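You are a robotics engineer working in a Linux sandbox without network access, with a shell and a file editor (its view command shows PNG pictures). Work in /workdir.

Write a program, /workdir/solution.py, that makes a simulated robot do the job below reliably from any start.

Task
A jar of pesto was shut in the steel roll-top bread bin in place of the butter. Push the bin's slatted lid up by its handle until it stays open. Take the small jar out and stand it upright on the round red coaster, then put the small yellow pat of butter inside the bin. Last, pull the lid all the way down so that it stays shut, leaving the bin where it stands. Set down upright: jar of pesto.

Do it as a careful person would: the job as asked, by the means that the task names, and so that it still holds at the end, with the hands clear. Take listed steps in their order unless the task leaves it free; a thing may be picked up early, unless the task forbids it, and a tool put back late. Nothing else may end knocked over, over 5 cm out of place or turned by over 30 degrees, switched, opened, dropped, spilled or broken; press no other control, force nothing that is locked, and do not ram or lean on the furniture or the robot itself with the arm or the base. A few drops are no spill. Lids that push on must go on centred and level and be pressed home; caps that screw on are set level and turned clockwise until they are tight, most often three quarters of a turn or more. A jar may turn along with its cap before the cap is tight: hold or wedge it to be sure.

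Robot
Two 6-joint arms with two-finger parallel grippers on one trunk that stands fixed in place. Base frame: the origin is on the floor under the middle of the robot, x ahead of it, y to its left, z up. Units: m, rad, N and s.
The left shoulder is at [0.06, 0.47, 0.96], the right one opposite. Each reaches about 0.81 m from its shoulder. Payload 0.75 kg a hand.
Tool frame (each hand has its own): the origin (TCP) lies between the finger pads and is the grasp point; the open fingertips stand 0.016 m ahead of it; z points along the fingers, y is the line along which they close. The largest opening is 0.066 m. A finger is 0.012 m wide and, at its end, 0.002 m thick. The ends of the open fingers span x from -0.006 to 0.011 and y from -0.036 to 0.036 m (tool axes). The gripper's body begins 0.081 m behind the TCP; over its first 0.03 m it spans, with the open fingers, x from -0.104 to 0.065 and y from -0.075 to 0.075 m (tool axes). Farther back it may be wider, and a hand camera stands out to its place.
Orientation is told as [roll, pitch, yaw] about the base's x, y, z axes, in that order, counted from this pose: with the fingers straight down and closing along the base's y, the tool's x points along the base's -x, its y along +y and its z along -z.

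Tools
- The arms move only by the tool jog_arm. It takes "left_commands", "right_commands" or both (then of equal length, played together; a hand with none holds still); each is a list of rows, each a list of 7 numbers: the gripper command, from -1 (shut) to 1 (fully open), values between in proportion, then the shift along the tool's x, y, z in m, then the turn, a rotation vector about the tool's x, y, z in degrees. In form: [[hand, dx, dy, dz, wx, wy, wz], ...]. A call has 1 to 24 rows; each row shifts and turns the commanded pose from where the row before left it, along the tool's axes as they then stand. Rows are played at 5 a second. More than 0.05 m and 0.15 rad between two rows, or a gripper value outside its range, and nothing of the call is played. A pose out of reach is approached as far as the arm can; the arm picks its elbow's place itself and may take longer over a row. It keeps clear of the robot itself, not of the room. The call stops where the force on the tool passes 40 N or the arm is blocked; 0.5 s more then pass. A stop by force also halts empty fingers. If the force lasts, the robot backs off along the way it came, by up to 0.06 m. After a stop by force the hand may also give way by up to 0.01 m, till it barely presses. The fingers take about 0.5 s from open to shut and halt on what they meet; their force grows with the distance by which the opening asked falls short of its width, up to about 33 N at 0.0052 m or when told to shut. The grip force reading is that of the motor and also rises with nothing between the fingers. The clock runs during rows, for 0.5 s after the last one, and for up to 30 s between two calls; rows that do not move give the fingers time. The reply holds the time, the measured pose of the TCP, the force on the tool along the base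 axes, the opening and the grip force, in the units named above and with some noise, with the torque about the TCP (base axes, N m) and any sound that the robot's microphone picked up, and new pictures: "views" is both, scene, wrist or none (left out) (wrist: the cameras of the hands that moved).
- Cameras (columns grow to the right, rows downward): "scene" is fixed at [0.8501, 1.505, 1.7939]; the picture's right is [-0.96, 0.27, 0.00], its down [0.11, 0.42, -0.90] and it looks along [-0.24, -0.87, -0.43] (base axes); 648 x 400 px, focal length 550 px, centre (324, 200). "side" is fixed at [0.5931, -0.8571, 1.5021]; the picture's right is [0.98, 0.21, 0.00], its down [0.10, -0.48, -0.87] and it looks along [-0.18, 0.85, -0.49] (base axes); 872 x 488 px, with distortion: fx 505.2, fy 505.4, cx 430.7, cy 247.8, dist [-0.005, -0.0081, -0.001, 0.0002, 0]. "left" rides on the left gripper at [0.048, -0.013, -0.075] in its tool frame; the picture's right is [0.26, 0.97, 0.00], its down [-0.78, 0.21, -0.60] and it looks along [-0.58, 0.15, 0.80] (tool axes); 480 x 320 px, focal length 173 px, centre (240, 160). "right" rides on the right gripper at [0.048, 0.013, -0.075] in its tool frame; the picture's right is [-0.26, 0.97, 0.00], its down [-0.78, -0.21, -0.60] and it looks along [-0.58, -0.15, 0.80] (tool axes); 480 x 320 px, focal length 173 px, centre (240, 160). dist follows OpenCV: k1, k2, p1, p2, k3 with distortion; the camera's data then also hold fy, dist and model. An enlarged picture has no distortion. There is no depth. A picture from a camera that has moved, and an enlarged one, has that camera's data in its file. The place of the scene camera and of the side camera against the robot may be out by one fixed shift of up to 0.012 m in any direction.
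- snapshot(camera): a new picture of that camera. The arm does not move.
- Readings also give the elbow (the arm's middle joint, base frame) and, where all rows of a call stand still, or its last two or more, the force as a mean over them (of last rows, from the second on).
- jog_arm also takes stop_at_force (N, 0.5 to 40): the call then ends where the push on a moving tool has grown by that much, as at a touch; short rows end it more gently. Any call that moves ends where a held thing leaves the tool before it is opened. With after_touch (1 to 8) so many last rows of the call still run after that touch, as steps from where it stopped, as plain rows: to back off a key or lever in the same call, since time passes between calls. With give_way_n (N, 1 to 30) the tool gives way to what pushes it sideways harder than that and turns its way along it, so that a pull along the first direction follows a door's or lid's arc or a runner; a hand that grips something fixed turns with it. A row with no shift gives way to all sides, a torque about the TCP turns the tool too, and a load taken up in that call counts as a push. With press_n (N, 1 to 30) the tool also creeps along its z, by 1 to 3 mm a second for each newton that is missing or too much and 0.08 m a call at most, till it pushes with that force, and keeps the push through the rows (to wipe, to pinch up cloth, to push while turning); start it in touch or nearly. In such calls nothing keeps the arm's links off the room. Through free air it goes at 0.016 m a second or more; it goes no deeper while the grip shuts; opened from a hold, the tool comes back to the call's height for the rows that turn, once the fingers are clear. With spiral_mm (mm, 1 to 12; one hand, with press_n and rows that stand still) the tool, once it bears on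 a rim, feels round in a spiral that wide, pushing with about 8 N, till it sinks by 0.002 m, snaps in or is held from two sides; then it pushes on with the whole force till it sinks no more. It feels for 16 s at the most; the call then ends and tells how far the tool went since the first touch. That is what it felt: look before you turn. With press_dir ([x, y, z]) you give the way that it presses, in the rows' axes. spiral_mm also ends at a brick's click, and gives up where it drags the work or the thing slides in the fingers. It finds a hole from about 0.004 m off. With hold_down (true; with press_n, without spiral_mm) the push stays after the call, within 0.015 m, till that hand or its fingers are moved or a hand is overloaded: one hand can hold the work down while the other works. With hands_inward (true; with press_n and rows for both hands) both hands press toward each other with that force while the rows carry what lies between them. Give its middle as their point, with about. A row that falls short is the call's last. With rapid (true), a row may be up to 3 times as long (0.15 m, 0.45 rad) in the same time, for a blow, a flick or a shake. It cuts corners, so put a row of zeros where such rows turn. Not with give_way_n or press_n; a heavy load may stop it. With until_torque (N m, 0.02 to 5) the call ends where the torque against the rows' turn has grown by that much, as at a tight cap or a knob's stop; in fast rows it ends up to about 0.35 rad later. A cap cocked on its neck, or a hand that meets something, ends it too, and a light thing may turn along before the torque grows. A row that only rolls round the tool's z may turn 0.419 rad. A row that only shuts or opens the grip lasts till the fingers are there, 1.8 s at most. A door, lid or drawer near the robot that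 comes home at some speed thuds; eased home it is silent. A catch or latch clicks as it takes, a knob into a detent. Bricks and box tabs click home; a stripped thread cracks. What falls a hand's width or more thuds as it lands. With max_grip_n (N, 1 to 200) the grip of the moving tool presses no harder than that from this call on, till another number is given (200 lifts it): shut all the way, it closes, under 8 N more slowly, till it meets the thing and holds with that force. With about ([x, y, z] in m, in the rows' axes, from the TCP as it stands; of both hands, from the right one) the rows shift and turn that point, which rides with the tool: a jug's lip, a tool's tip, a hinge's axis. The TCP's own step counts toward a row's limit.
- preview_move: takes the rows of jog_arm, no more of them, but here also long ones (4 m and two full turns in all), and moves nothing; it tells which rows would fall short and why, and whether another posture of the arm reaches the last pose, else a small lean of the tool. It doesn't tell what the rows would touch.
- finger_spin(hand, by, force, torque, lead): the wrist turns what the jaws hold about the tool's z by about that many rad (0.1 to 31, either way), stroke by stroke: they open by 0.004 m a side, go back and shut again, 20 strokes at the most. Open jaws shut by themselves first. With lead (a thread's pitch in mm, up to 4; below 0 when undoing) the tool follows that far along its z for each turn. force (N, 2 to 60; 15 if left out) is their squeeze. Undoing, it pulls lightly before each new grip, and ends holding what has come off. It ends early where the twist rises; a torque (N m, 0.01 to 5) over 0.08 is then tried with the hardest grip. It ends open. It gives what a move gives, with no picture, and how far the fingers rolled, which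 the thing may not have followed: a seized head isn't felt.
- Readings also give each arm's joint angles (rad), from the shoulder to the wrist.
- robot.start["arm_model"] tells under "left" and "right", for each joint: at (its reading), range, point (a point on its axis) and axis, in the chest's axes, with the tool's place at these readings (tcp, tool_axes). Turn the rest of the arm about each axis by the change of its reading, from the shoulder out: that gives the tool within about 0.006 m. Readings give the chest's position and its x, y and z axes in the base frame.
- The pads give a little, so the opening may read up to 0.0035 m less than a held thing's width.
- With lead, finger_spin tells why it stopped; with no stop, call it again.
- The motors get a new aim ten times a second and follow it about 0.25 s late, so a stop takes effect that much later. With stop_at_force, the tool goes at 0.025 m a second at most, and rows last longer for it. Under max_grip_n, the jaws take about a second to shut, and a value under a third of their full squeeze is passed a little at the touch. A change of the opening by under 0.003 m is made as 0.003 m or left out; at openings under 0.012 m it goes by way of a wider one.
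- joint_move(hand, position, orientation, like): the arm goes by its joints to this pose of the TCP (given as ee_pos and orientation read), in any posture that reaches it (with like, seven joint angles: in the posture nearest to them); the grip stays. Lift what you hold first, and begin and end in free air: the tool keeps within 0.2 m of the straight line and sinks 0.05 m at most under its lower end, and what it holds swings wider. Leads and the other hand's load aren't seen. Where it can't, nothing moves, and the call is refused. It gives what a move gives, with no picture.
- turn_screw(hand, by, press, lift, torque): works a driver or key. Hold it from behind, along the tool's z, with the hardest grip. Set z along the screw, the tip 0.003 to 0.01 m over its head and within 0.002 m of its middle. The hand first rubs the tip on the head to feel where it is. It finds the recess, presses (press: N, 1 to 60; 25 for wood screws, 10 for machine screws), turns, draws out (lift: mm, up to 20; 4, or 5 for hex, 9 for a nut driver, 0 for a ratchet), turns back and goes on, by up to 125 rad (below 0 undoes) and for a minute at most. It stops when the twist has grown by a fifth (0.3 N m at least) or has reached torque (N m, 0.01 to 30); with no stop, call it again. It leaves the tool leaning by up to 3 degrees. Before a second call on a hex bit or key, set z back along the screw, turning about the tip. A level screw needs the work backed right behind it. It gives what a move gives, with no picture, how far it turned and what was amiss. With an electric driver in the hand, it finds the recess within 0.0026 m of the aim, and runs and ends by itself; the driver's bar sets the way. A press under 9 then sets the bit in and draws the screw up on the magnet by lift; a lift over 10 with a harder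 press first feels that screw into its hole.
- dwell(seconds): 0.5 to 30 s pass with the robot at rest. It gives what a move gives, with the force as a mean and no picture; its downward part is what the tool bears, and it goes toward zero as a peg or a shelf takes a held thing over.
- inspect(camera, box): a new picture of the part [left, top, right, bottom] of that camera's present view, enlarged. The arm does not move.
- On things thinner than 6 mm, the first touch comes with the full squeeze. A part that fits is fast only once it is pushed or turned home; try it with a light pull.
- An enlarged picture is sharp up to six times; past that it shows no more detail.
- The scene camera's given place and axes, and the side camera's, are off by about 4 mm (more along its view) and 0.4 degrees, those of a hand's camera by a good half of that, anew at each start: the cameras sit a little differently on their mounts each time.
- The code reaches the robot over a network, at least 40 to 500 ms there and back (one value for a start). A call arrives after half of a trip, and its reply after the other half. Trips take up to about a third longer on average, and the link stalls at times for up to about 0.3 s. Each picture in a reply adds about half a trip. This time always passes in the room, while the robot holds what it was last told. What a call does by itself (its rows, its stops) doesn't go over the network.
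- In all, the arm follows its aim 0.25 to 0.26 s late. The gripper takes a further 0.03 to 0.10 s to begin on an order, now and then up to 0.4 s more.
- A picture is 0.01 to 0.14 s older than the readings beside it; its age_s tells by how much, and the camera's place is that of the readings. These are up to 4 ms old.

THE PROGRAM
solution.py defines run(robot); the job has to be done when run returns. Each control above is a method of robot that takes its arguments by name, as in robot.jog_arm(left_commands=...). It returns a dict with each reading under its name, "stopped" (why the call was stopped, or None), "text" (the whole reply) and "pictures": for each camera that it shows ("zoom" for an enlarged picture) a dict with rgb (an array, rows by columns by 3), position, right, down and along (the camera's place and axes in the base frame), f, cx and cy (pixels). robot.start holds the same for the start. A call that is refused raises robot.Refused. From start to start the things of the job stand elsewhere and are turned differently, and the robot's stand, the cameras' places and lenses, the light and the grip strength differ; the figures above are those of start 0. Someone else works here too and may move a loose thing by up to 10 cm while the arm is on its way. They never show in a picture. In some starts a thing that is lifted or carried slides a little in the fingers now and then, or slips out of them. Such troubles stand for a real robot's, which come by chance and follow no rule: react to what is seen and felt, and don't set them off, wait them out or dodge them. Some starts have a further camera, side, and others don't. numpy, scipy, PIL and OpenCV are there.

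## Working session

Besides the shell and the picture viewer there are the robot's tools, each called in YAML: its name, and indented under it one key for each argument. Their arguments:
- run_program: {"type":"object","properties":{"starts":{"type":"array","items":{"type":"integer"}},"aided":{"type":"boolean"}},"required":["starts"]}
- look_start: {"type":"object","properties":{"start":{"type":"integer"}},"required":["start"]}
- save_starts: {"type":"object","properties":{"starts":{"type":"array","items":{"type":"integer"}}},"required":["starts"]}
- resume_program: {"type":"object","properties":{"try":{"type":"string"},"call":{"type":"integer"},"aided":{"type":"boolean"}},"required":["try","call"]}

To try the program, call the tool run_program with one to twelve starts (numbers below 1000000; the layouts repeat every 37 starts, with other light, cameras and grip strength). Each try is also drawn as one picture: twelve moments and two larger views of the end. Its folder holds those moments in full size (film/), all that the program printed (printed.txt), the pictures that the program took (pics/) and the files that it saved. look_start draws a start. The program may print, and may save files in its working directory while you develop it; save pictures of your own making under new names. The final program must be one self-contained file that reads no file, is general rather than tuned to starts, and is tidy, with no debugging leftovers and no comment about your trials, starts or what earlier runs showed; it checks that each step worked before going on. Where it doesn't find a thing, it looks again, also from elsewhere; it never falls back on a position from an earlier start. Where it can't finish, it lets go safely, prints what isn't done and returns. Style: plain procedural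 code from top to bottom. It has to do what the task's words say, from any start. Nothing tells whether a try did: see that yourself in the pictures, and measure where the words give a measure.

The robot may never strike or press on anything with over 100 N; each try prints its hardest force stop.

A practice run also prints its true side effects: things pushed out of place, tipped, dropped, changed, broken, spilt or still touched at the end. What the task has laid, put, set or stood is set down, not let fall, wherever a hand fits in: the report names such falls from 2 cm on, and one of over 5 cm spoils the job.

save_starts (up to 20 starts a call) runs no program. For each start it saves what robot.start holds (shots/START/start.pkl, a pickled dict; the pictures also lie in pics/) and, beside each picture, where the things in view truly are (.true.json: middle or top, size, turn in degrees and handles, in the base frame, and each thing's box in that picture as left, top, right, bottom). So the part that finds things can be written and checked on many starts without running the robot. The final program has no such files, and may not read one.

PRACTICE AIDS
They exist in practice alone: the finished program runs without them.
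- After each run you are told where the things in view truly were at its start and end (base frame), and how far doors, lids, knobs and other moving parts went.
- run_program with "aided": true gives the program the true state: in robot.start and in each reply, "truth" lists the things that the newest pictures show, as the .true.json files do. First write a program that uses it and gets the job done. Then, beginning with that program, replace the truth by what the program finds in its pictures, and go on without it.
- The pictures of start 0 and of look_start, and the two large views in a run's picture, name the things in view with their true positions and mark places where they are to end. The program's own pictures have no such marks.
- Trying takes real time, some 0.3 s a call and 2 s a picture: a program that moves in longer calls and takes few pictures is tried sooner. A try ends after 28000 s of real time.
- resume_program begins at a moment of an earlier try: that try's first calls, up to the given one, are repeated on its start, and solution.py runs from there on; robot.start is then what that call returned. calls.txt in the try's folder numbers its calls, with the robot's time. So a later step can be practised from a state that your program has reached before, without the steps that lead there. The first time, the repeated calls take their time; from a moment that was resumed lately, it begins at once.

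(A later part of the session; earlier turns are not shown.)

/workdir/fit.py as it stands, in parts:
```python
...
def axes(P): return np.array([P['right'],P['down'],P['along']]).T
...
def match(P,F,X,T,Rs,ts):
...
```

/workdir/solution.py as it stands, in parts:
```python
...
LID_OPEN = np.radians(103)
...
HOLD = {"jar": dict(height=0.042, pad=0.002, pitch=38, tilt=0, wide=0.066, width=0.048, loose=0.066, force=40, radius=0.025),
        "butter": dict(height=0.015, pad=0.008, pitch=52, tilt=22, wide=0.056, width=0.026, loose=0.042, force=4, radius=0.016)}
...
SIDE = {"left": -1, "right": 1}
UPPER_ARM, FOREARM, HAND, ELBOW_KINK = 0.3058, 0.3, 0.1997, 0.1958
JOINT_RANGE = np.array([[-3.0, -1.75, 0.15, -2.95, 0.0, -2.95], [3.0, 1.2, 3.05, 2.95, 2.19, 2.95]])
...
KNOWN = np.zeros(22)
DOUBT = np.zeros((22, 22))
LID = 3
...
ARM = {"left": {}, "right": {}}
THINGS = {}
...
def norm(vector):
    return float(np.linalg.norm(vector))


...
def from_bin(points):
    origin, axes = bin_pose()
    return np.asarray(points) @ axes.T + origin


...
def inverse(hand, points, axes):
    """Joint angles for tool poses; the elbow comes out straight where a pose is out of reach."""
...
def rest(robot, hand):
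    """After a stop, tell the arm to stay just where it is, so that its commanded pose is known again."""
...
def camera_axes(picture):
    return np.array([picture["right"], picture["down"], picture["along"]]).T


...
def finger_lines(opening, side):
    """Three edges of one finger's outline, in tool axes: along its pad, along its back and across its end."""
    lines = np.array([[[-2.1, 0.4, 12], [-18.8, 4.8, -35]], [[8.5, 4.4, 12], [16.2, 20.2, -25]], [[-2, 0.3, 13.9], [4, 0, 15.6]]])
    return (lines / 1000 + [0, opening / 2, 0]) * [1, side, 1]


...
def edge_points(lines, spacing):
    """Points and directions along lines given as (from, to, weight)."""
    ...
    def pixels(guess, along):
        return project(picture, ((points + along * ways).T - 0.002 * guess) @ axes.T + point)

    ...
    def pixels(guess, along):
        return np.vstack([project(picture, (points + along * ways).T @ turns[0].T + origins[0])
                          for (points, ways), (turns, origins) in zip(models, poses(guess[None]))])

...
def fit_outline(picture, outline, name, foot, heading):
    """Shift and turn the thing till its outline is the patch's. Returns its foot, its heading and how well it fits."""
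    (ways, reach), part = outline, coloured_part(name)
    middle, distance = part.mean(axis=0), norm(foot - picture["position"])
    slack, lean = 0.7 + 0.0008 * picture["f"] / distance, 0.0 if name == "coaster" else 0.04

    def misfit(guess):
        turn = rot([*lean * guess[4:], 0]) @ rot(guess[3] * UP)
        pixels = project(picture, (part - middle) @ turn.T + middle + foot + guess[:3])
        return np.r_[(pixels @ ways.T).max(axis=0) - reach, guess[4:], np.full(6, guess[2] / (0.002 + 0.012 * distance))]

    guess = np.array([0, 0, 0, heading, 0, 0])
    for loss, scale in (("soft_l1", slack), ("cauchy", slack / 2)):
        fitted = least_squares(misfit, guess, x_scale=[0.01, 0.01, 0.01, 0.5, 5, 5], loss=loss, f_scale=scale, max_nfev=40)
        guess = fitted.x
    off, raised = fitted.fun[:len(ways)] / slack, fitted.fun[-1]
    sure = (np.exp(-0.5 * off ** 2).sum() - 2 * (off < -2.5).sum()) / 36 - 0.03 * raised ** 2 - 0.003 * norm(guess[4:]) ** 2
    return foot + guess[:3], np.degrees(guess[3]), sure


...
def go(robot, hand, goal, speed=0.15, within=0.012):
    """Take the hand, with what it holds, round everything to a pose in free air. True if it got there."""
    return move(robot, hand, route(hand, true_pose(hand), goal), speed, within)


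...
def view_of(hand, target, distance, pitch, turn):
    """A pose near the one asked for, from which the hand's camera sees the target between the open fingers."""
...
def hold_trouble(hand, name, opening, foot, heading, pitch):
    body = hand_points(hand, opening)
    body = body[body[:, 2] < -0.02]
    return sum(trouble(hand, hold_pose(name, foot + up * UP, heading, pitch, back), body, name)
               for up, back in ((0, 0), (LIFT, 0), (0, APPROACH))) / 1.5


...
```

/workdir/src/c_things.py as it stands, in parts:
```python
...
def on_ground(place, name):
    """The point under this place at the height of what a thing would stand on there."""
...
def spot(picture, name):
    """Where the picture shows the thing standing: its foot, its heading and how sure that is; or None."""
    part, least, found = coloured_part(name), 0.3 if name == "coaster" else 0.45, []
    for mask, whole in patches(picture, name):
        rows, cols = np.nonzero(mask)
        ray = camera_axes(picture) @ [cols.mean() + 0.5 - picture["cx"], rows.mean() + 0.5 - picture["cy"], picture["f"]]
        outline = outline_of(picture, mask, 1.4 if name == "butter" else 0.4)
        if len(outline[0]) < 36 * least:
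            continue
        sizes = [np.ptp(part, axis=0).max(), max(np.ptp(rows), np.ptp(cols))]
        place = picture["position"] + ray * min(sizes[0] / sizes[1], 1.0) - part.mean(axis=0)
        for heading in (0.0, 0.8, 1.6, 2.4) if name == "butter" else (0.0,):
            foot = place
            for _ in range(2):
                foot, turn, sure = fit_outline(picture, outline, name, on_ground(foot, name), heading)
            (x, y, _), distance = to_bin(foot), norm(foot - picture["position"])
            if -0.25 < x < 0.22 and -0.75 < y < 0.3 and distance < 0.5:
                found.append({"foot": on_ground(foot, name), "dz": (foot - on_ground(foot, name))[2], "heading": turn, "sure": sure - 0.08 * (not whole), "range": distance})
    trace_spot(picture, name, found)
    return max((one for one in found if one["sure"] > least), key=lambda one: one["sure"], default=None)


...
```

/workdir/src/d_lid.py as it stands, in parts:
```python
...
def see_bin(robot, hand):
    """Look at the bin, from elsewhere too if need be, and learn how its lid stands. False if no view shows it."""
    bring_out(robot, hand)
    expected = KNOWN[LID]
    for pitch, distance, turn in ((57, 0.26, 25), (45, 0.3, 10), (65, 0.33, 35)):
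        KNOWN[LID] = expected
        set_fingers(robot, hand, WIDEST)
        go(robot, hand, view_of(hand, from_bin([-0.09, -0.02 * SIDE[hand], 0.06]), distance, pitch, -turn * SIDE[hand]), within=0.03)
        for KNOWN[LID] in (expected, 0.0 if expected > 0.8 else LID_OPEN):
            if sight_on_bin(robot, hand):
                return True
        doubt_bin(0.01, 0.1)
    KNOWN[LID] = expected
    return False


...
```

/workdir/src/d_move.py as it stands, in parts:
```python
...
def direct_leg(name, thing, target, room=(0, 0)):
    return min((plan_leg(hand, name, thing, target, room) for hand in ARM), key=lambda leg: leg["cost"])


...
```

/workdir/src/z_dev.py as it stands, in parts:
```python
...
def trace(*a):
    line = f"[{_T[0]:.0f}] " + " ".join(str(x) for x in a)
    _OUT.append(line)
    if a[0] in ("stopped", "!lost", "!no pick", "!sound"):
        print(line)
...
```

```bash
cd /workdir; cat src/d_move.py src/x_run.py src/z_dev.py
```

```text
# ---------------------------------------------------------------- carrying the jar and the butter

def hold_pose(name, foot, heading, pitch, back=0.0):
    """The tool's pose for holding a thing that stands at `foot`, or short of that by `back`."""
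    axes = tool_axes(heading, pitch)
    return foot + HOLD[name]["height"] * UP - (HOLD[name]["pad"] + back) * axes[..., 2], axes


def hold_trouble(hand, name, opening, foot, heading, pitch):
    body = hand_points(hand, opening)
    body = body[body[:, 2] < -0.02]
    return sum(trouble(hand, hold_pose(name, foot + up * UP, heading, pitch, back), body, name)
               for up, back in ((0, 0), (LIFT, 0), (0, APPROACH))) / 1.5


def plan_leg(hand, name, thing, target, room=(0, 0)):
    """The easiest way for one hand to take a thing to within `room` of the target: its poses' terms and a cost."""
    hold = HOLD[name]

    def plan(steeper, first, last, tilt, x, y):
        foot = target + columns(x * room[0], y * room[1], 0) @ bin_pose()[1].T
        return ((thing["foot"], heading_to(hand, thing["foot"]) + first, hold["pitch"] + steeper),
                (foot, heading_to(hand, target) + last, hold["pitch"] + steeper + tilt * hold["tilt"]))

    def cost_of(*change):
        take, put = plan(*change)
        skew = (take[1] - thing["heading"] + 45) % 90 - 45 if name == "butter" else 0
        return hold_trouble(hand, name, hold["wide"], *take) + hold_trouble(hand, name, hold["loose"], *put) + (skew / 18) ** 2

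    best, cost = easiest(cost_of, [16, 65, 65, 1, 1, 1], 0.5)
    take, put = plan(*best)
    return {"hand": hand, "take": take, "put": put, "cost": cost}


def direct_leg(name, thing, target, room=(0, 0)):
    return min((plan_leg(hand, name, thing, target, room) for hand in ARM), key=lambda leg: leg["cost"])


def next_leg(name, thing, target, room):
    """The first leg of the easiest way to the target: straight there, or by a stop where it is gripped anew."""
    legs = [dict(direct_leg(name, thing, target, room), last=True)]
    if legs[0]["cost"] > 1.5:
        stops = [from_bin([HOLD[name]["radius"] - 0.112, y, BIN_FLOOR]) for y in (-0.08, -0.1, -0.12, -0.135)]
        stops += [np.r_[KNOWN[0] - 0.075, from_bin([-0.075, y, 0])[1], COUNTER] for y in (-0.24, -0.27, -0.3, -0.4)]
        for foot in stops:
            if all(norm((foot - other["foot"])[:2]) > (0.02 if key == name else 0.075) for key, other in THINGS.items()):
                leg = direct_leg(name, thing, foot)
                rest = direct_leg(name, {"foot": foot, "heading": leg["put"][1]}, target, room)
                legs.append(dict(leg, cost=leg["cost"] + rest["cost"] + 0.7, last=False))
    return min(legs, key=lambda leg: leg["cost"])


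def find(robot, hand, name):
    """Look for a thing where it was last seen, then all over. Returns all that its picture shows, or nothing."""
    views = [(hand, THINGS[name]["foot"], *how) for how in ((0.24, 55, 0), (0.32, 65, -20))] if name in THINGS else []
    places = (-0.06, -0.3, -0.45, -0.6, 0.08) if name == "jar" else (-0.3, -0.45, -0.6, -0.06, 0.08)
    views += [("right", from_bin([-0.03, y, 0.0]), 0.32, 55, turn) for turn in (-10, -35) for y in places]
    for hand, target, distance, pitch, turn in views:
        bring_out(robot, hand)
        set_fingers(robot, hand, WIDEST)
        go(robot, hand, view_of(hand, target + 0.02 * UP, distance, pitch, turn * SIDE[hand]), within=0.03)
        seen = look(robot, hand, name)
        if name in seen:
            return seen
    return {}


def let_go(robot, hand, width):
    """Open the fingers and draw them straight back."""
    ARM[hand]["load"] = np.zeros((0, 3))
    set_fingers(robot, hand, width)
    point, axes = true_pose(hand)
    move(robot, hand, [(point - APPROACH * axes[:, 2] + 0.004 * UP, axes)], 0.05)


def line_up(robot, hand, name, planned, heading, pitch):
    """Close in on the thing with the open hand, looking after each step. False if it isn't about where it was planned for."""
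    foot, close = planned, False
    for attempt in range(4):
        pose = hold_pose(name, foot, heading, pitch, 0.045 if close else APPROACH)
        if not (move(robot, hand, [pose], 0.05, 0.003) if close else go(robot, hand, pose, within=0.006)):
            return False
        if name not in look(robot, hand, name) or norm(THINGS[name]["foot"] - planned) > 0.025:
            return False
        agrees, foot = norm(THINGS[name]["foot"] - foot) < 0.009, THINGS[name]["foot"]
        if agrees and close:
            return True
        close = agrees
    return False


def pick_up(robot, hand, name, planned, heading, pitch):
    """Grip the thing and lift it. True if it is in the hand then."""
    arm, hold = ARM[hand], HOLD[name]
    bring_out(robot, hand)
    set_fingers(robot, hand, hold["wide"])
    if not line_up(robot, hand, name, planned, heading, pitch):
        let_go(robot, hand, hold["wide"])
        return False
    foot = THINGS[name]["foot"]
    point, axes = hold_pose(name, foot, heading, pitch)
    travel(robot, hand, [(point, axes)], 0.04, free=False)
    trace_grip("before", hand, name, foot)
    if set_fingers(robot, hand, 0.0, hold["force"]) > hold["width"] + 0.008:
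        travel(robot, hand, [(point + 0.004 * UP, axes)], 0.005, free=False)
    trace_grip("gripped", hand, name, foot)
    if abs(arm["opening"] - hold["width"]) < 0.012:
        travel(robot, hand, [(point + LIFT * UP - back * axes[:, 2], axes) for back in (0.0, 0.018)], 0.035)
    if abs(arm["opening"] - hold["width"]) > 0.012:
        let_go(robot, hand, hold["wide"])
        return False
    arm.update(load=(shape_of(name) @ rot(np.radians(heading) * UP).T + foot - point) @ axes, held=arm["opening"])
    del THINGS[name]
    return True


def place_below(hand, name, pitch):
    """The foot, heading and pitch for putting the held thing straight down, and whether there is room for that."""
    point, axes = true_pose(hand)
    foot, heading = on_ground(point + HOLD[name]["pad"] * axes[:, 2], name), np.degrees(np.arctan2(axes[1, 2], axes[0, 2]))
    solid = foot[0] > counter_edge() + 0.03 and abs(abs(to_bin(foot)[1]) - 0.183) > HOLD[name]["radius"] + 0.005
    return (foot, heading, pitch), solid and hold_trouble(hand, name, HOLD[name]["loose"], foot, np.array([heading]), pitch) < WORST


def put_down(robot, hand, name, foot, heading, pitch):
    """Lower the held thing, if it is still there, till it bears on what is under it; then let go."""
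    point, axes = hold_pose(name, foot, heading, pitch)
    first, last = true_pose(hand)[0][2], point[2] - 0.004
    for point[2] in np.linspace(first, last, int(abs(first - last) / 0.008) + 2)[1:]:
        if ARM[hand]["opening"] < 0.01 or travel(robot, hand, [(point, axes)], 0.025, free=False):
            break
        if true_pose(hand)[0][2] > point[2] + 0.008:
            break
    trace_grip("down", hand, name, foot)
    THINGS[name] = {"foot": foot, "heading": heading, "range": 1.0}
    let_go(robot, hand, HOLD[name]["loose"])


def carry(robot, name, leg):
    """Pick a thing up and put it down as planned. If it slips or the way is barred, put it down where it is."""
    hand, arm, sunk = leg["hand"], ARM[leg["hand"]], 0.0
    trace("!leg", name, hand, "%.1f" % leg["cost"], np.round(leg["take"][1:]), np.round(leg["put"][1:]), np.round(to_bin(leg["put"][0])[:2], 3))
    if not pick_up(robot, hand, name, *leg["take"]):
        trace("!no pick")
        return
    for place in (leg["put"], leg["put"], leg["take"]):
        foot, heading, pitch = place
        if go(robot, hand, hold_pose(name, foot + (HOVER + sunk) * UP, heading, pitch), 0.1, 0.004):
            break
        place, room = place_below(hand, name, pitch)
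        trace("!lost", arm["opening"], room, np.round(to_bin(true_pose(hand)[0]), 3))
        if room or arm["opening"] < 0.01:
            break
        if has_slipped(hand):
            sunk = HOLD[name]["height"] / 2
            arm.update(load=arm["load"] - sunk * true_pose(hand)[1][2], held=arm["opening"])
    put_down(robot, hand, name, *place)


def goal_of(name):
    """Where a thing is to stand, and how much room there is round that spot."""
    if name == "jar":
        return THINGS["coaster"]["foot"] + COASTER_HEIGHT * UP, (0.003, 0.003)
    return from_bin([-0.05, -0.06, BIN_FLOOR]), (0.03, 0.07)


def is_in_place(name, seen):
    if name == "jar":
        return norm((seen["jar"]["foot"] - seen.get("coaster", THINGS["coaster"])["foot"])[:2]) < 0.017
    x, y, _ = to_bin(seen["butter"]["foot"])
    return -0.087 < x < 0.1 and abs(y) < 0.18


def make_way(robot):
    """Move the butter aside if the jar, once on the coaster, would keep the hand from it."""
    for attempt in range(3):
        jar, THINGS["jar"] = THINGS["jar"], {"foot": goal_of("jar")[0]}
        aside = {"foot": np.r_[KNOWN[0] - 0.03, THINGS["coaster"]["foot"][1] - 0.18, COUNTER], "heading": 0.0}
        now, then = (direct_leg("butter", thing, aside["foot"])["cost"] for thing in (THINGS["butter"], aside))
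        THINGS["jar"] = jar
        leg = direct_leg("butter", THINGS["butter"], aside["foot"])
        trace("clear", now, then, leg["cost"])
        if now < max(then, leg["cost"]) + 2 or leg["cost"] > WORST:
            return
        carry(robot, "butter", leg)
        find(robot, leg["hand"], "butter")


def bring(robot, name):
    """Carry a thing to its place, leg by leg, until a look shows it there. False if that doesn't come about."""
    hand = "right"
    for attempt in range(9):
        seen = find(robot, hand, name)
        if seen and name == "jar" and "coaster" not in seen and is_in_place(name, seen):
            seen.update(find(robot, hand, "coaster"))
        if not seen or is_in_place(name, seen):
            return bool(seen)
        if name == "jar" and not is_in_place("butter", THINGS):
            make_way(robot)
        leg = next_leg(name, THINGS[name], *goal_of(name))
        if name == "jar" and leg["last"]:
            find(robot, leg["hand"], "coaster")
            leg = plan_leg(leg["hand"], name, THINGS[name], *goal_of(name))
        hand = leg["hand"]
        if leg["cost"] < WORST:
            carry(robot, name, leg)
    return False


# ---------------------------------------------------------------- the job

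def do_job(robot):
    """Do the steps in their order. Returns what isn't done, or None."""
    for hand in ARM:
        sight_on_fingers(robot, hand)
    if not any(find_bin(robot) for attempt in range(3)) or not see_bin(robot, "right"):
        return "The bread bin wasn't found; nothing is done."
    if not set_lid(robot, LID_OPEN, np.radians(7)):
        return "The lid doesn't stay open; the jar and the butter aren't moved."
    see_bin(robot, "right")
    for name in ("coaster", "butter"):
        if name not in THINGS and not find(robot, "right", name):
            return f"The {name} wasn't found; the jar and the butter aren't moved and the lid is open."
    if not bring(robot, "jar"):
        return "The jar isn't on the coaster, the butter isn't in the bin and the lid is open."
    if not bring(robot, "butter"):
        return "The butter isn't in the bin and the lid is open."
    if not bring(robot, "jar"):
        return "The jar is no longer on the coaster and the lid is open."
    if not set_lid(robot, 0.0, np.radians(2)):
        return "The lid isn't shut."
    return None


def run(robot):
    begin(robot)
    undone = do_job(robot)
    for hand, arm in ARM.items():
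        go(robot, hand, arm["home"], within=0.03)
    print(undone or "Done: the jar stands on the coaster, the butter is in the bin and the lid is shut.")
NO_SIDE = True
import pickle as _pickle
_LOG = []
_T = [0.0]
_OUT = []
def trace(*a):
    line = f"[{_T[0]:.0f}] " + " ".join(str(x) for x in a)
    _OUT.append(line)
    if a[0] in ("stopped", "!lost", "!no pick", "!sound"):
        print(line)
def trace_fit(picture, spots, offsets):
    im = cv2.resize(picture["rgb"], None, fx=2, fy=2, interpolation=cv2.INTER_CUBIC)
    for u, o in zip(spots, offsets):
        if np.abs(u).max() < 1000:
            cv2.circle(im, tuple(np.round(u * 2 - .5).astype(int)), 1, (0, 255, 0) if abs(o) < 1 else (255, 0, 0) if o == o else (0, 100, 255), -1)
    trace_picture("fit", im)
def trace_picture(name, im):
    cv2.imwrite(f"dbg_{len(_LOG):03d}_{name}.jpg", np.ascontiguousarray(im[:, :, ::-1]))
def trace_known(hand):
    trace("   known", np.round(KNOWN[:2], 4), np.round(np.degrees(KNOWN[2:4]), 1), np.round(np.degrees(KNOWN[JOINTS[hand]]), 1), np.round(KNOWN[LENS[hand]] * 1000, 1), _lid())
def trace_route(hand, path, axes, body, best):
    g = gaps(path[:, None] + body @ axes.transpose(0, 2, 1)).min(axis=1)
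    q = inverse(hand, path, axes)
    trace("route", hand, np.round(best, 2), "gap %.0f (ends %.0f %.0f) elbow %.2f wrist %.2f roll %.2f" % (g.min() * 1000, g[0] * 1000, g[-1] * 1000, q[:, 2].min(), q[:, 4].min(), np.abs(q[:, 3]).max()))
_NAMES = {"jar": "jar of pesto", "coaster": "cork coaster", "butter": "butter pat"}
_SP = []
def _err(name, foot):
    t, L = _truth(_NAMES[name]), _truth("bread bin lid")
    if not t or not L: return ""
    return np.round(1000 * (to_bin(foot)[:2] - ((np.array(t["centre"]) - L["pivot"]) @ rot(UP * np.arctan2(-L["axis"][0], L["axis"][1])))[:2])).astype(int)
def trace_spot(picture, name, found):
    if found:
        b = max(found, key=lambda one: one["sure"])
        if b["sure"] > 0: _SP.append((name, b))
def trace_look(hand, picture, seen):
    im = cv2.resize(picture["rgb"], None, fx=2, fy=2, interpolation=cv2.INTER_CUBIC)
    cs, _ = cv2.findContours(cv2.resize(picture["hidden"].astype(np.uint8), None, fx=2, fy=2), cv2.RETR_LIST, cv2.CHAIN_APPROX_NONE)
    cv2.drawContours(im, cs, -1, (0, 80, 255), 1)
    out = []
    for name, b in _SP:
        u = project(picture, coloured_part(name) @ rot(UP * np.radians(b["heading"])).T + b["foot"]) * 2
        cv2.polylines(im, [cv2.convexHull(u.astype(np.int32))], True, (0, 255, 0) if name in seen else (255, 0, 255), 1)
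        out += [name, "%.2f d%.2f z%.0f" % (b["sure"], b["range"], 1000 * b["dz"]), np.round(to_bin(b["foot"])[:2], 3), _err(name, b["foot"]), "|"]
    _SP.clear()
    trace("look", len(_LOG), hand, *out)
    trace_picture("look", im)
def trace_grip(what, hand, name, foot):
    trace("grip", what, hand, name, "opening", ARM[hand]["opening"], "tcp-foot", np.round((true_pose(hand)[0] - foot) * 1000, 1))
def _truth(name):
    for _, _, r, _ in _LOG[::-1]:
        for t in r.get("truth") or []:
            if t["name"] == name: return t
def _lid():
    L = _truth("bread bin lid")
    return L and (L["pivot"][:2], round(float(np.degrees(np.arctan2(-L["axis"][0], L["axis"][1]))), 1), L["now"])
class _Spy:
    def __init__(s, r):
        s.r, s.start, s.Refused = r, r.start, r.Refused
        if NO_SIDE: s.start = dict(r.start, pictures={k: v for k, v in r.start["pictures"].items() if k != "side"})
        _LOG.append(("start", {}, s.start, None))
    def __getattr__(s, n):
        def f(**k):
            import copy
            state = copy.deepcopy((ARM, KNOWN, DOUBT, THINGS))
            o = getattr(s.r, n)(**k)
            _T[0] = o.get("time_s") or _T[0]
            _LOG.append((n, k, o, state))
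            for line in o["text"].split("\n"):
                if "sound" in line.lower() or "heard" in line.lower(): trace("!sound", line)
            return o
        return f
_run = run
def run(robot):
    try:
        _run(_Spy(robot))
    finally:
        trace("!end")
        _pickle.dump(_LOG, open("log.pkl", "wb"))
        open("trace.txt", "w").write("\n".join(_OUT) + "\n")
```

```bash
cd /workdir; cp -r src old/src5
python3 - <<'E'
import re
def sub(f,a,b):
    s=open(f).read(); assert s.count(a)==1,(f,a,s.count(a)); open(f,'w').write(s.replace(a,b))
sub('src/d_lid.py','''        for KNOWN[LID] in (expected, 0.0 if expected > 0.8 else LID_OPEN):
            if sight_on_bin''','''        for angle in (expected, 0.0 if expected > 0.8 else LID_OPEN):
            KNOWN[LID] = angle
            if sight_on_bin''')
sub('src/d_lid.py','''        go(robot, hand, view_of(hand, from_bin([-0.09, -0.02 * SIDE[hand], 0.06]), distance, pitch, -turn * SIDE[hand]), within=0.03)
''','''        go(robot, hand, view_of(hand, front, distance, pitch, -turn * SIDE[hand]), within=0.03)
''')
sub('src/d_lid.py','''    expected = KNOWN[LID]
''','''    expected, front = KNOWN[LID], from_bin([-0.09, -0.02 * SIDE[hand], 0.06])
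''')
sub('src/d_move.py','''    for point[2] in np.linspace(first, last, int(abs(first - last) / 0.008) + 2)[1:]:
''','''    for height in np.linspace(first, last, int(abs(first - last) / 0.008) + 2)[1:]:
        point[2] = height
''')
sub('src/d_move.py','''point[2] + 0.008:''','''height + 0.008:''')
sub('src/d_move.py','''                rest = direct_leg(name, {"foot": foot, "heading": leg["put"][1]}, target, room)
                legs.append(dict(leg, cost=leg["cost"] + rest["cost"] + 0.7, last=False))''','''                onward = direct_leg(name, {"foot": foot, "heading": leg["put"][1]}, target, room)
                legs.append(dict(leg, cost=leg["cost"] + onward["cost"] + 0.7, last=False))''')
sub('src/c_things.py','''                found.append({"foot": on_ground(foot, name), "dz": (foot - on_ground(foot, name))[2], "heading": turn, "sure": sure - 0.08 * (not whole), "range": distance})
''','''                sure -= 0.08 * (not whole)
                found.append({"foot": on_ground(foot, name), "heading": turn, "sure": sure, "range": distance})
''')
sub('src/z_dev.py','''"%.2f d%.2f z%.0f" % (b["sure"], b["range"], 1000 * b["dz"])''','''"%.2f d%.2f" % (b["sure"], b["range"])''')
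sub('src/z_dev.py','NO_SIDE = True','NO_SIDE = False')
E
cat > final.py <<'E'
import glob, re
parts = [open(f).read().strip("\n") for f in sorted(glob.glob("src/[a-d]_*.py")) + ["src/x_run.py"]]
text = "\n\n\n".join(parts) + "\n"
text = "".join(l for l in text.splitlines(True) if not re.match(r"\s*trace(_\w+)?\(", l))
assert "trace" not in text
open("solution.py", "w").write(text)
compile(text, "solution.py", "exec")
E
python3 final.py; wc solution.py; awk 'length>120{print FNR": "length": "$0}' solution.py; python3 -m pyflakes solution.py; python3 -m pycodestyle --max-line-length=120 solution.py | head
```

```text
 1178  7434 57046 solution.py
22: 125: HOLD = {"jar": dict(height=0.042, pad=0.002, pitch=38, tilt=0, wide=0.066, width=0.048, loose=0.066, force=40, radius=0.025),
23: 128:         "butter": dict(height=0.015, pad=0.008, pitch=52, tilt=22, wide=0.056, width=0.026, loose=0.042, force=4, radius=0.016)}
108: 121:     bend = np.arccos(np.clip((x * x + y * y + z * z - UPPER_ARM ** 2 - FOREARM ** 2) / (2 * UPPER_ARM * FOREARM), -1, 1))
152: 121:         arm.update(aim=arm["read"], home=arm["read"], grip=1.0, load=np.zeros((0, 3)), way=np.zeros(6), bias=np.zeros(6))
155: 121:     DOUBT[:] = np.diag(np.r_[np.zeros(4), np.tile([0.016, 0.012, 0.014, 0.04, 0.03, 0.04, 0.002, 0.002, 0.002], 2)] ** 2)
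225: 124:     """After how many steps of a loaded arm's path to feel for the grip: every few centimetres, where a fall is harmless."""
248: 122:     if (path < np.minimum(JOINT_RANGE[0], start - 0.02)).any() or (path > np.maximum(JOINT_RANGE[1], start + 0.02)).any():
300: 123:     return dict(picture, rgb=cv2.undistort(picture["rgb"], lens, np.array(picture["dist"], float), None, plain), dist=None)
329: 130:     lines = np.array([[[-2.1, 0.4, 12], [-18.8, 4.8, -35]], [[8.5, 4.4, 12], [16.2, 20.2, -25]], [[-2, 0.3, 13.9], [4, 0, 15.6]]])
351: 121:     across = np.arctan2(cv2.GaussianBlur(2 * gx * gy, (0, 0), 1.5), cv2.GaussianBlur(gx * gx - gy * gy, (0, 0), 1.5)) / 2
418: 122:         slopes = np.array([((pixels(guess + 0.01 * change, 0.0) - spots) * across).sum(axis=1) for change in unit]) / 0.01
430: 124:     points, ways = edge_points([(*line, 1) for side in (-1, 1) for line in finger_lines(ARM[hand]["opening"], side)], 0.003)
618: 124:     """Masks of the patches of the thing's colour, and whether each is whole. Red ones with a cork rim are the coaster's."""
662: 121:         return np.r_[(pixels @ ways.T).max(axis=0) - reach, guess[4:], np.full(6, guess[2] / (0.002 + 0.012 * distance))]
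666: 123:         fitted = least_squares(misfit, guess, x_scale=[0.01, 0.01, 0.01, 0.5, 5, 5], loss=loss, f_scale=scale, max_nfev=40)
669: 124:     sure = (np.exp(-0.5 * off ** 2).sum() - 2 * (off < -2.5).sum()) / 36 - 0.03 * raised ** 2 - 0.003 * norm(guess[4:]) ** 2
678: 121:         ray = camera_axes(picture) @ [cols.mean() + 0.5 - picture["cx"], rows.mean() + 0.5 - picture["cy"], picture["f"]]
709: 121:     """The things in this hand's picture. The wanted one is noted, and so is any that is new, closer or clearly moved."""
718: 122:         elif new["sure"] > 0.55 and (new["range"] < old["range"] or norm(new["foot"] - old["foot"]) > 0.1 * new["range"]):
771: 131:             found.append(np.hypot(np.maximum(np.hypot(way[..., 0], way[..., 1]) - radius, 0), np.maximum(way[..., 2] - height, 0)))
812: 130:         costs, points, q = (part.reshape(len(guesses), len(shares), -1) for part in (costs, points, inverse(hand, points, turns)))
972: 127:         return hold_trouble(hand, name, hold["wide"], *take) + hold_trouble(hand, name, hold["loose"], *put) + (skew / 18) ** 2
990: 121:             if all(norm((foot - other["foot"])[:2]) > (0.02 if key == name else 0.075) for key, other in THINGS.items()):
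1021: 126:     """Close in on the thing with the open hand, looking after each step. False if it isn't about where it was planned for."""
1062: 123:     foot, heading = on_ground(point + HOLD[name]["pad"] * axes[:, 2], name), np.degrees(np.arctan2(axes[1, 2], axes[0, 2]))
1064: 132:     return (foot, heading, pitch), solid and hold_trouble(hand, name, HOLD[name]["loose"], foot, np.array([heading]), pitch) < WORST
python3.13: No module named pyflakes
python3.13: No module named pycodestyle
```

```bash
cd /workdir
python3 - <<'E'
import glob
files=sorted(glob.glob("src/[a-d]_*.py"))+["src/x_run.py"]
def sub(a,b):
    hits=[f for f in files if a in open(f).read()]
    assert len(hits)==1,(a,hits)
    s=open(hits[0]).read(); assert s.count(a)==1; open(hits[0],'w').write(s.replace(a,b))
sub('''HOLD = {"jar": dict(height=0.042, pad=0.002, pitch=38, tilt=0, wide=0.066, width=0.048, loose=0.066, force=40, radius=0.025),
        "butter": dict(height=0.015, pad=0.008, pitch=52, tilt=22, wide=0.056, width=0.026, loose=0.042, force=4, radius=0.016)}
APPROACH, LIFT, HOVER = 0.06, 0.011, 0.016
WORST = 15
''','''HOLD = {"jar": dict(height=0.042, pad=0.002, pitch=38, tilt=0,
                    wide=0.066, width=0.048, loose=0.066, force=40, radius=0.025),
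        "butter": dict(height=0.015, pad=0.008, pitch=52, tilt=22,
                       wide=0.056, width=0.026, loose=0.042, force=4, radius=0.016)}
APPROACH, LIFT, HOVER = 0.06, 0.011, 0.016
WORST = 15  # A grip or a set-down that costs more than this has no room.
''')
sub('''    bend = np.arccos(np.clip((x * x + y * y + z * z - UPPER_ARM ** 2 - FOREARM ** 2) / (2 * UPPER_ARM * FOREARM), -1, 1))
''','''    cosine = (x * x + y * y + z * z - UPPER_ARM ** 2 - FOREARM ** 2) / (2 * UPPER_ARM * FOREARM)
    bend = np.arccos(np.clip(cosine, -1, 1))
''')
sub('''        arm.update(aim=arm["read"], home=arm["read"], grip=1.0, load=np.zeros((0, 3)), way=np.zeros(6), bias=np.zeros(6))
''','''        arm.update(aim=arm["read"], home=arm["read"], grip=1.0,
                   load=np.zeros((0, 3)), way=np.zeros(6), bias=np.zeros(6))
''')
sub('''    DOUBT[:] = np.diag(np.r_[np.zeros(4), np.tile([0.016, 0.012, 0.014, 0.04, 0.03, 0.04, 0.002, 0.002, 0.002], 2)] ** 2)
''','''    arm_doubt = [0.016, 0.012, 0.014, 0.04, 0.03, 0.04, 0.002, 0.002, 0.002]
    DOUBT[:] = np.diag(np.r_[np.zeros(4), arm_doubt, arm_doubt] ** 2)
''')
sub('''    """After how many steps of a loaded arm's path to feel for the grip: every few centimetres, where a fall is harmless."""
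''','''    """After how many steps of a loaded arm's path to check the grip: every few centimetres while it is low."""
''')
sub('''    if (path < np.minimum(JOINT_RANGE[0], start - 0.02)).any() or (path > np.maximum(JOINT_RANGE[1], start + 0.02)).any():
''','''    lowest, highest = np.minimum(JOINT_RANGE[0], start - 0.02), np.maximum(JOINT_RANGE[1], start + 0.02)
    if (path < lowest).any() or (path > highest).any():
''')
sub('''    return dict(picture, rgb=cv2.undistort(picture["rgb"], lens, np.array(picture["dist"], float), None, plain), dist=None)
''','''    rgb = cv2.undistort(picture["rgb"], lens, np.array(picture["dist"], float), None, plain)
    return dict(picture, rgb=rgb, dist=None)
''')
sub('''    lines = np.array([[[-2.1, 0.4, 12], [-18.8, 4.8, -35]], [[8.5, 4.4, 12], [16.2, 20.2, -25]], [[-2, 0.3, 13.9], [4, 0, 15.6]]])
''','''    lines = np.array([[[-2.1, 0.4, 12], [-18.8, 4.8, -35]],
                      [[8.5, 4.4, 12], [16.2, 20.2, -25]],
                      [[-2, 0.3, 13.9], [4, 0, 15.6]]])
''')
sub('''    across = np.arctan2(cv2.GaussianBlur(2 * gx * gy, (0, 0), 1.5), cv2.GaussianBlur(gx * gx - gy * gy, (0, 0), 1.5)) / 2
''','''    across = np.arctan2(*(cv2.GaussianBlur(part, (0, 0), 1.5) for part in (2 * gx * gy, gx * gx - gy * gy))) / 2
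''')
sub('''        slopes = np.array([((pixels(guess + 0.01 * change, 0.0) - spots) * across).sum(axis=1) for change in unit]) / 0.01
''','''        shifts = np.array([pixels(guess + 0.01 * change, 0.0) - spots for change in unit])
        slopes = (shifts * across).sum(axis=2) / 0.01
''')
sub('''    points, ways = edge_points([(*line, 1) for side in (-1, 1) for line in finger_lines(ARM[hand]["opening"], side)], 0.003)
''','''    lines = [(*line, 1) for side in (-1, 1) for line in finger_lines(ARM[hand]["opening"], side)]
    points, ways = edge_points(lines, 0.003)
''')
sub('''    """Masks of the patches of the thing's colour, and whether each is whole. Red ones with a cork rim are the coaster's."""
''','''    """Masks of the patches of the thing's colour, and whether each is whole. Red with a cork rim is the coaster."""
''')
sub('''        return np.r_[(pixels @ ways.T).max(axis=0) - reach, guess[4:], np.full(6, guess[2] / (0.002 + 0.012 * distance))]
''','''        afloat = guess[2] / (0.002 + 0.012 * distance)
        return np.r_[(pixels @ ways.T).max(axis=0) - reach, guess[4:], np.full(6, afloat)]
''')
sub('''    guess = np.array([0, 0, 0, heading, 0, 0])
''','''    guess, units = np.array([0, 0, 0, heading, 0, 0]), [0.01, 0.01, 0.01, 0.5, 5, 5]
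''')
sub('''x_scale=[0.01, 0.01, 0.01, 0.5, 5, 5], loss''','''x_scale=units, loss''')
sub('''    sure = (np.exp(-0.5 * off ** 2).sum() - 2 * (off < -2.5).sum()) / 36 - 0.03 * raised ** 2 - 0.003 * norm(guess[4:]) ** 2
    return foot + guess[:3], np.degrees(guess[3]), sure
''','''    matching = (np.exp(-0.5 * off ** 2).sum() - 2 * (off < -2.5).sum()) / 36
    return foot + guess[:3], np.degrees(guess[3]), matching - 0.03 * raised ** 2 - 0.003 * norm(guess[4:]) ** 2
''')
sub('''        ray = camera_axes(picture) @ [cols.mean() + 0.5 - picture["cx"], rows.mean() + 0.5 - picture["cy"], picture["f"]]
''','''        pixel = [cols.mean() + 0.5 - picture["cx"], rows.mean() + 0.5 - picture["cy"], picture["f"]]
        ray = camera_axes(picture) @ pixel
''')
sub('''    """The things in this hand's picture. The wanted one is noted, and so is any that is new, closer or clearly moved."""
''','''    """The things in this hand's picture. The wanted one is noted, and any that is new, closer or clearly moved."""
''')
sub('''        elif new["sure"] > 0.55 and (new["range"] < old["range"] or norm(new["foot"] - old["foot"]) > 0.1 * new["range"]):
            THINGS[name] = new
''','''        elif new["sure"] > 0.55:
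            if new["range"] < old["range"] or norm(new["foot"] - old["foot"]) > 0.1 * new["range"]:
                THINGS[name] = new
''')
sub('''            found.append(np.hypot(np.maximum(np.hypot(way[..., 0], way[..., 1]) - radius, 0), np.maximum(way[..., 2] - height, 0)))
''','''            aside, above = np.hypot(way[..., 0], way[..., 1]) - radius, way[..., 2] - height
            found.append(np.hypot(np.maximum(aside, 0), np.maximum(above, 0)))
''')
sub('''        costs, points, q = (part.reshape(len(guesses), len(shares), -1) for part in (costs, points, inverse(hand, points, turns)))
''','''        q = inverse(hand, points, turns)
        costs, points, q = (part.reshape(len(guesses), len(shares), -1) for part in (costs, points, q))
''')
sub('''        return hold_trouble(hand, name, hold["wide"], *take) + hold_trouble(hand, name, hold["loose"], *put) + (skew / 18) ** 2
''','''        crowding = hold_trouble(hand, name, hold["wide"], *take) + hold_trouble(hand, name, hold["loose"], *put)
        return crowding + (skew / 18) ** 2
''')
sub('''            if all(norm((foot - other["foot"])[:2]) > (0.02 if key == name else 0.075) for key, other in THINGS.items()):
''','''            if all(norm((foot - THINGS[other]["foot"])[:2]) > (0.02 if other == name else 0.075) for other in THINGS):
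''')
sub('''    """Close in on the thing with the open hand, looking after each step. False if it isn't about where it was planned for."""
''','''    """Close in on the thing with the open hand, looking after each step. False if it isn't where it was planned for."""
''')
sub('''    foot, heading = on_ground(point + HOLD[name]["pad"] * axes[:, 2], name), np.degrees(np.arctan2(axes[1, 2], axes[0, 2]))
''','''    foot = on_ground(point + HOLD[name]["pad"] * axes[:, 2], name)
    heading = np.degrees(np.arctan2(axes[1, 2], axes[0, 2]))
''')
sub('''    return (foot, heading, pitch), solid and hold_trouble(hand, name, HOLD[name]["loose"], foot, np.array([heading]), pitch) < WORST
''','''    roomy = hold_trouble(hand, name, HOLD[name]["loose"], foot, np.array([heading]), pitch) < WORST
    return (foot, heading, pitch), solid and roomy
''')
E
python3 final.py; awk 'length>120{print FNR": "length": "$0}' solution.py
python3 - <<'E'
import ast
t=ast.parse(open('/workdir/solution.py').read())
loads={n.id for n in ast.walk(t) if isinstance(n,ast.Name) and isinstance(n.ctx,ast.Load)}
for n in t.body:
    if isinstance(n,ast.FunctionDef):
        if n.name not in loads: print('unused fn',n.name)
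        l={m.id for m in ast.walk(n) if isinstance(m,ast.Name) and isinstance(m.ctx,ast.Load)}
        s={m.id for m in ast.walk(n) if isinstance(m,ast.Name) and isinstance(m.ctx,ast.Store)}|{a.arg for m in ast.walk(n) if isinstance(m,(ast.FunctionDef,ast.Lambda)) for a in m.args.args}
        if s-l-{'_'}: print(n.name,s-l)
    elif isinstance(n,ast.Assign):
        for m in ast.walk(n):
            if isinstance(m,ast.Name) and isinstance(m.ctx,ast.Store) and m.id not in loads: print('unused const',m.id)
    elif isinstance(n,(ast.Import,ast.ImportFrom)):
        for a in n.names:
            if (a.asname or a.name) not in loads: print('unused import',a.name)
print([ (s, s%37) for s in range(222,259)])
E
```

```text
move {'attempt', '_'}
route {'stage'}
easiest {'stage'}
swing_lid {'attempt'}
line_up {'attempt'}
make_way {'attempt'}
bring {'attempt'}
do_job {'attempt'}
unused fn run
[(222, 0), (223, 1), (224, 2), (225, 3), (226, 4), (227, 5), (228, 6), (229, 7), (230, 8), (231, 9), (232, 10), (233, 11), (234, 12), (235, 13), (236, 14), (237, 15), (238, 16), (239, 17), (240, 18), (241, 19), (242, 20), (243, 21), (244, 22), (245, 23), (246, 24), (247, 25), (248, 26), (249, 27), (250, 28), (251, 29), (252, 30), (253, 31), (254, 32), (255, 33), (256, 34), (257, 35), (258, 36)]
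```

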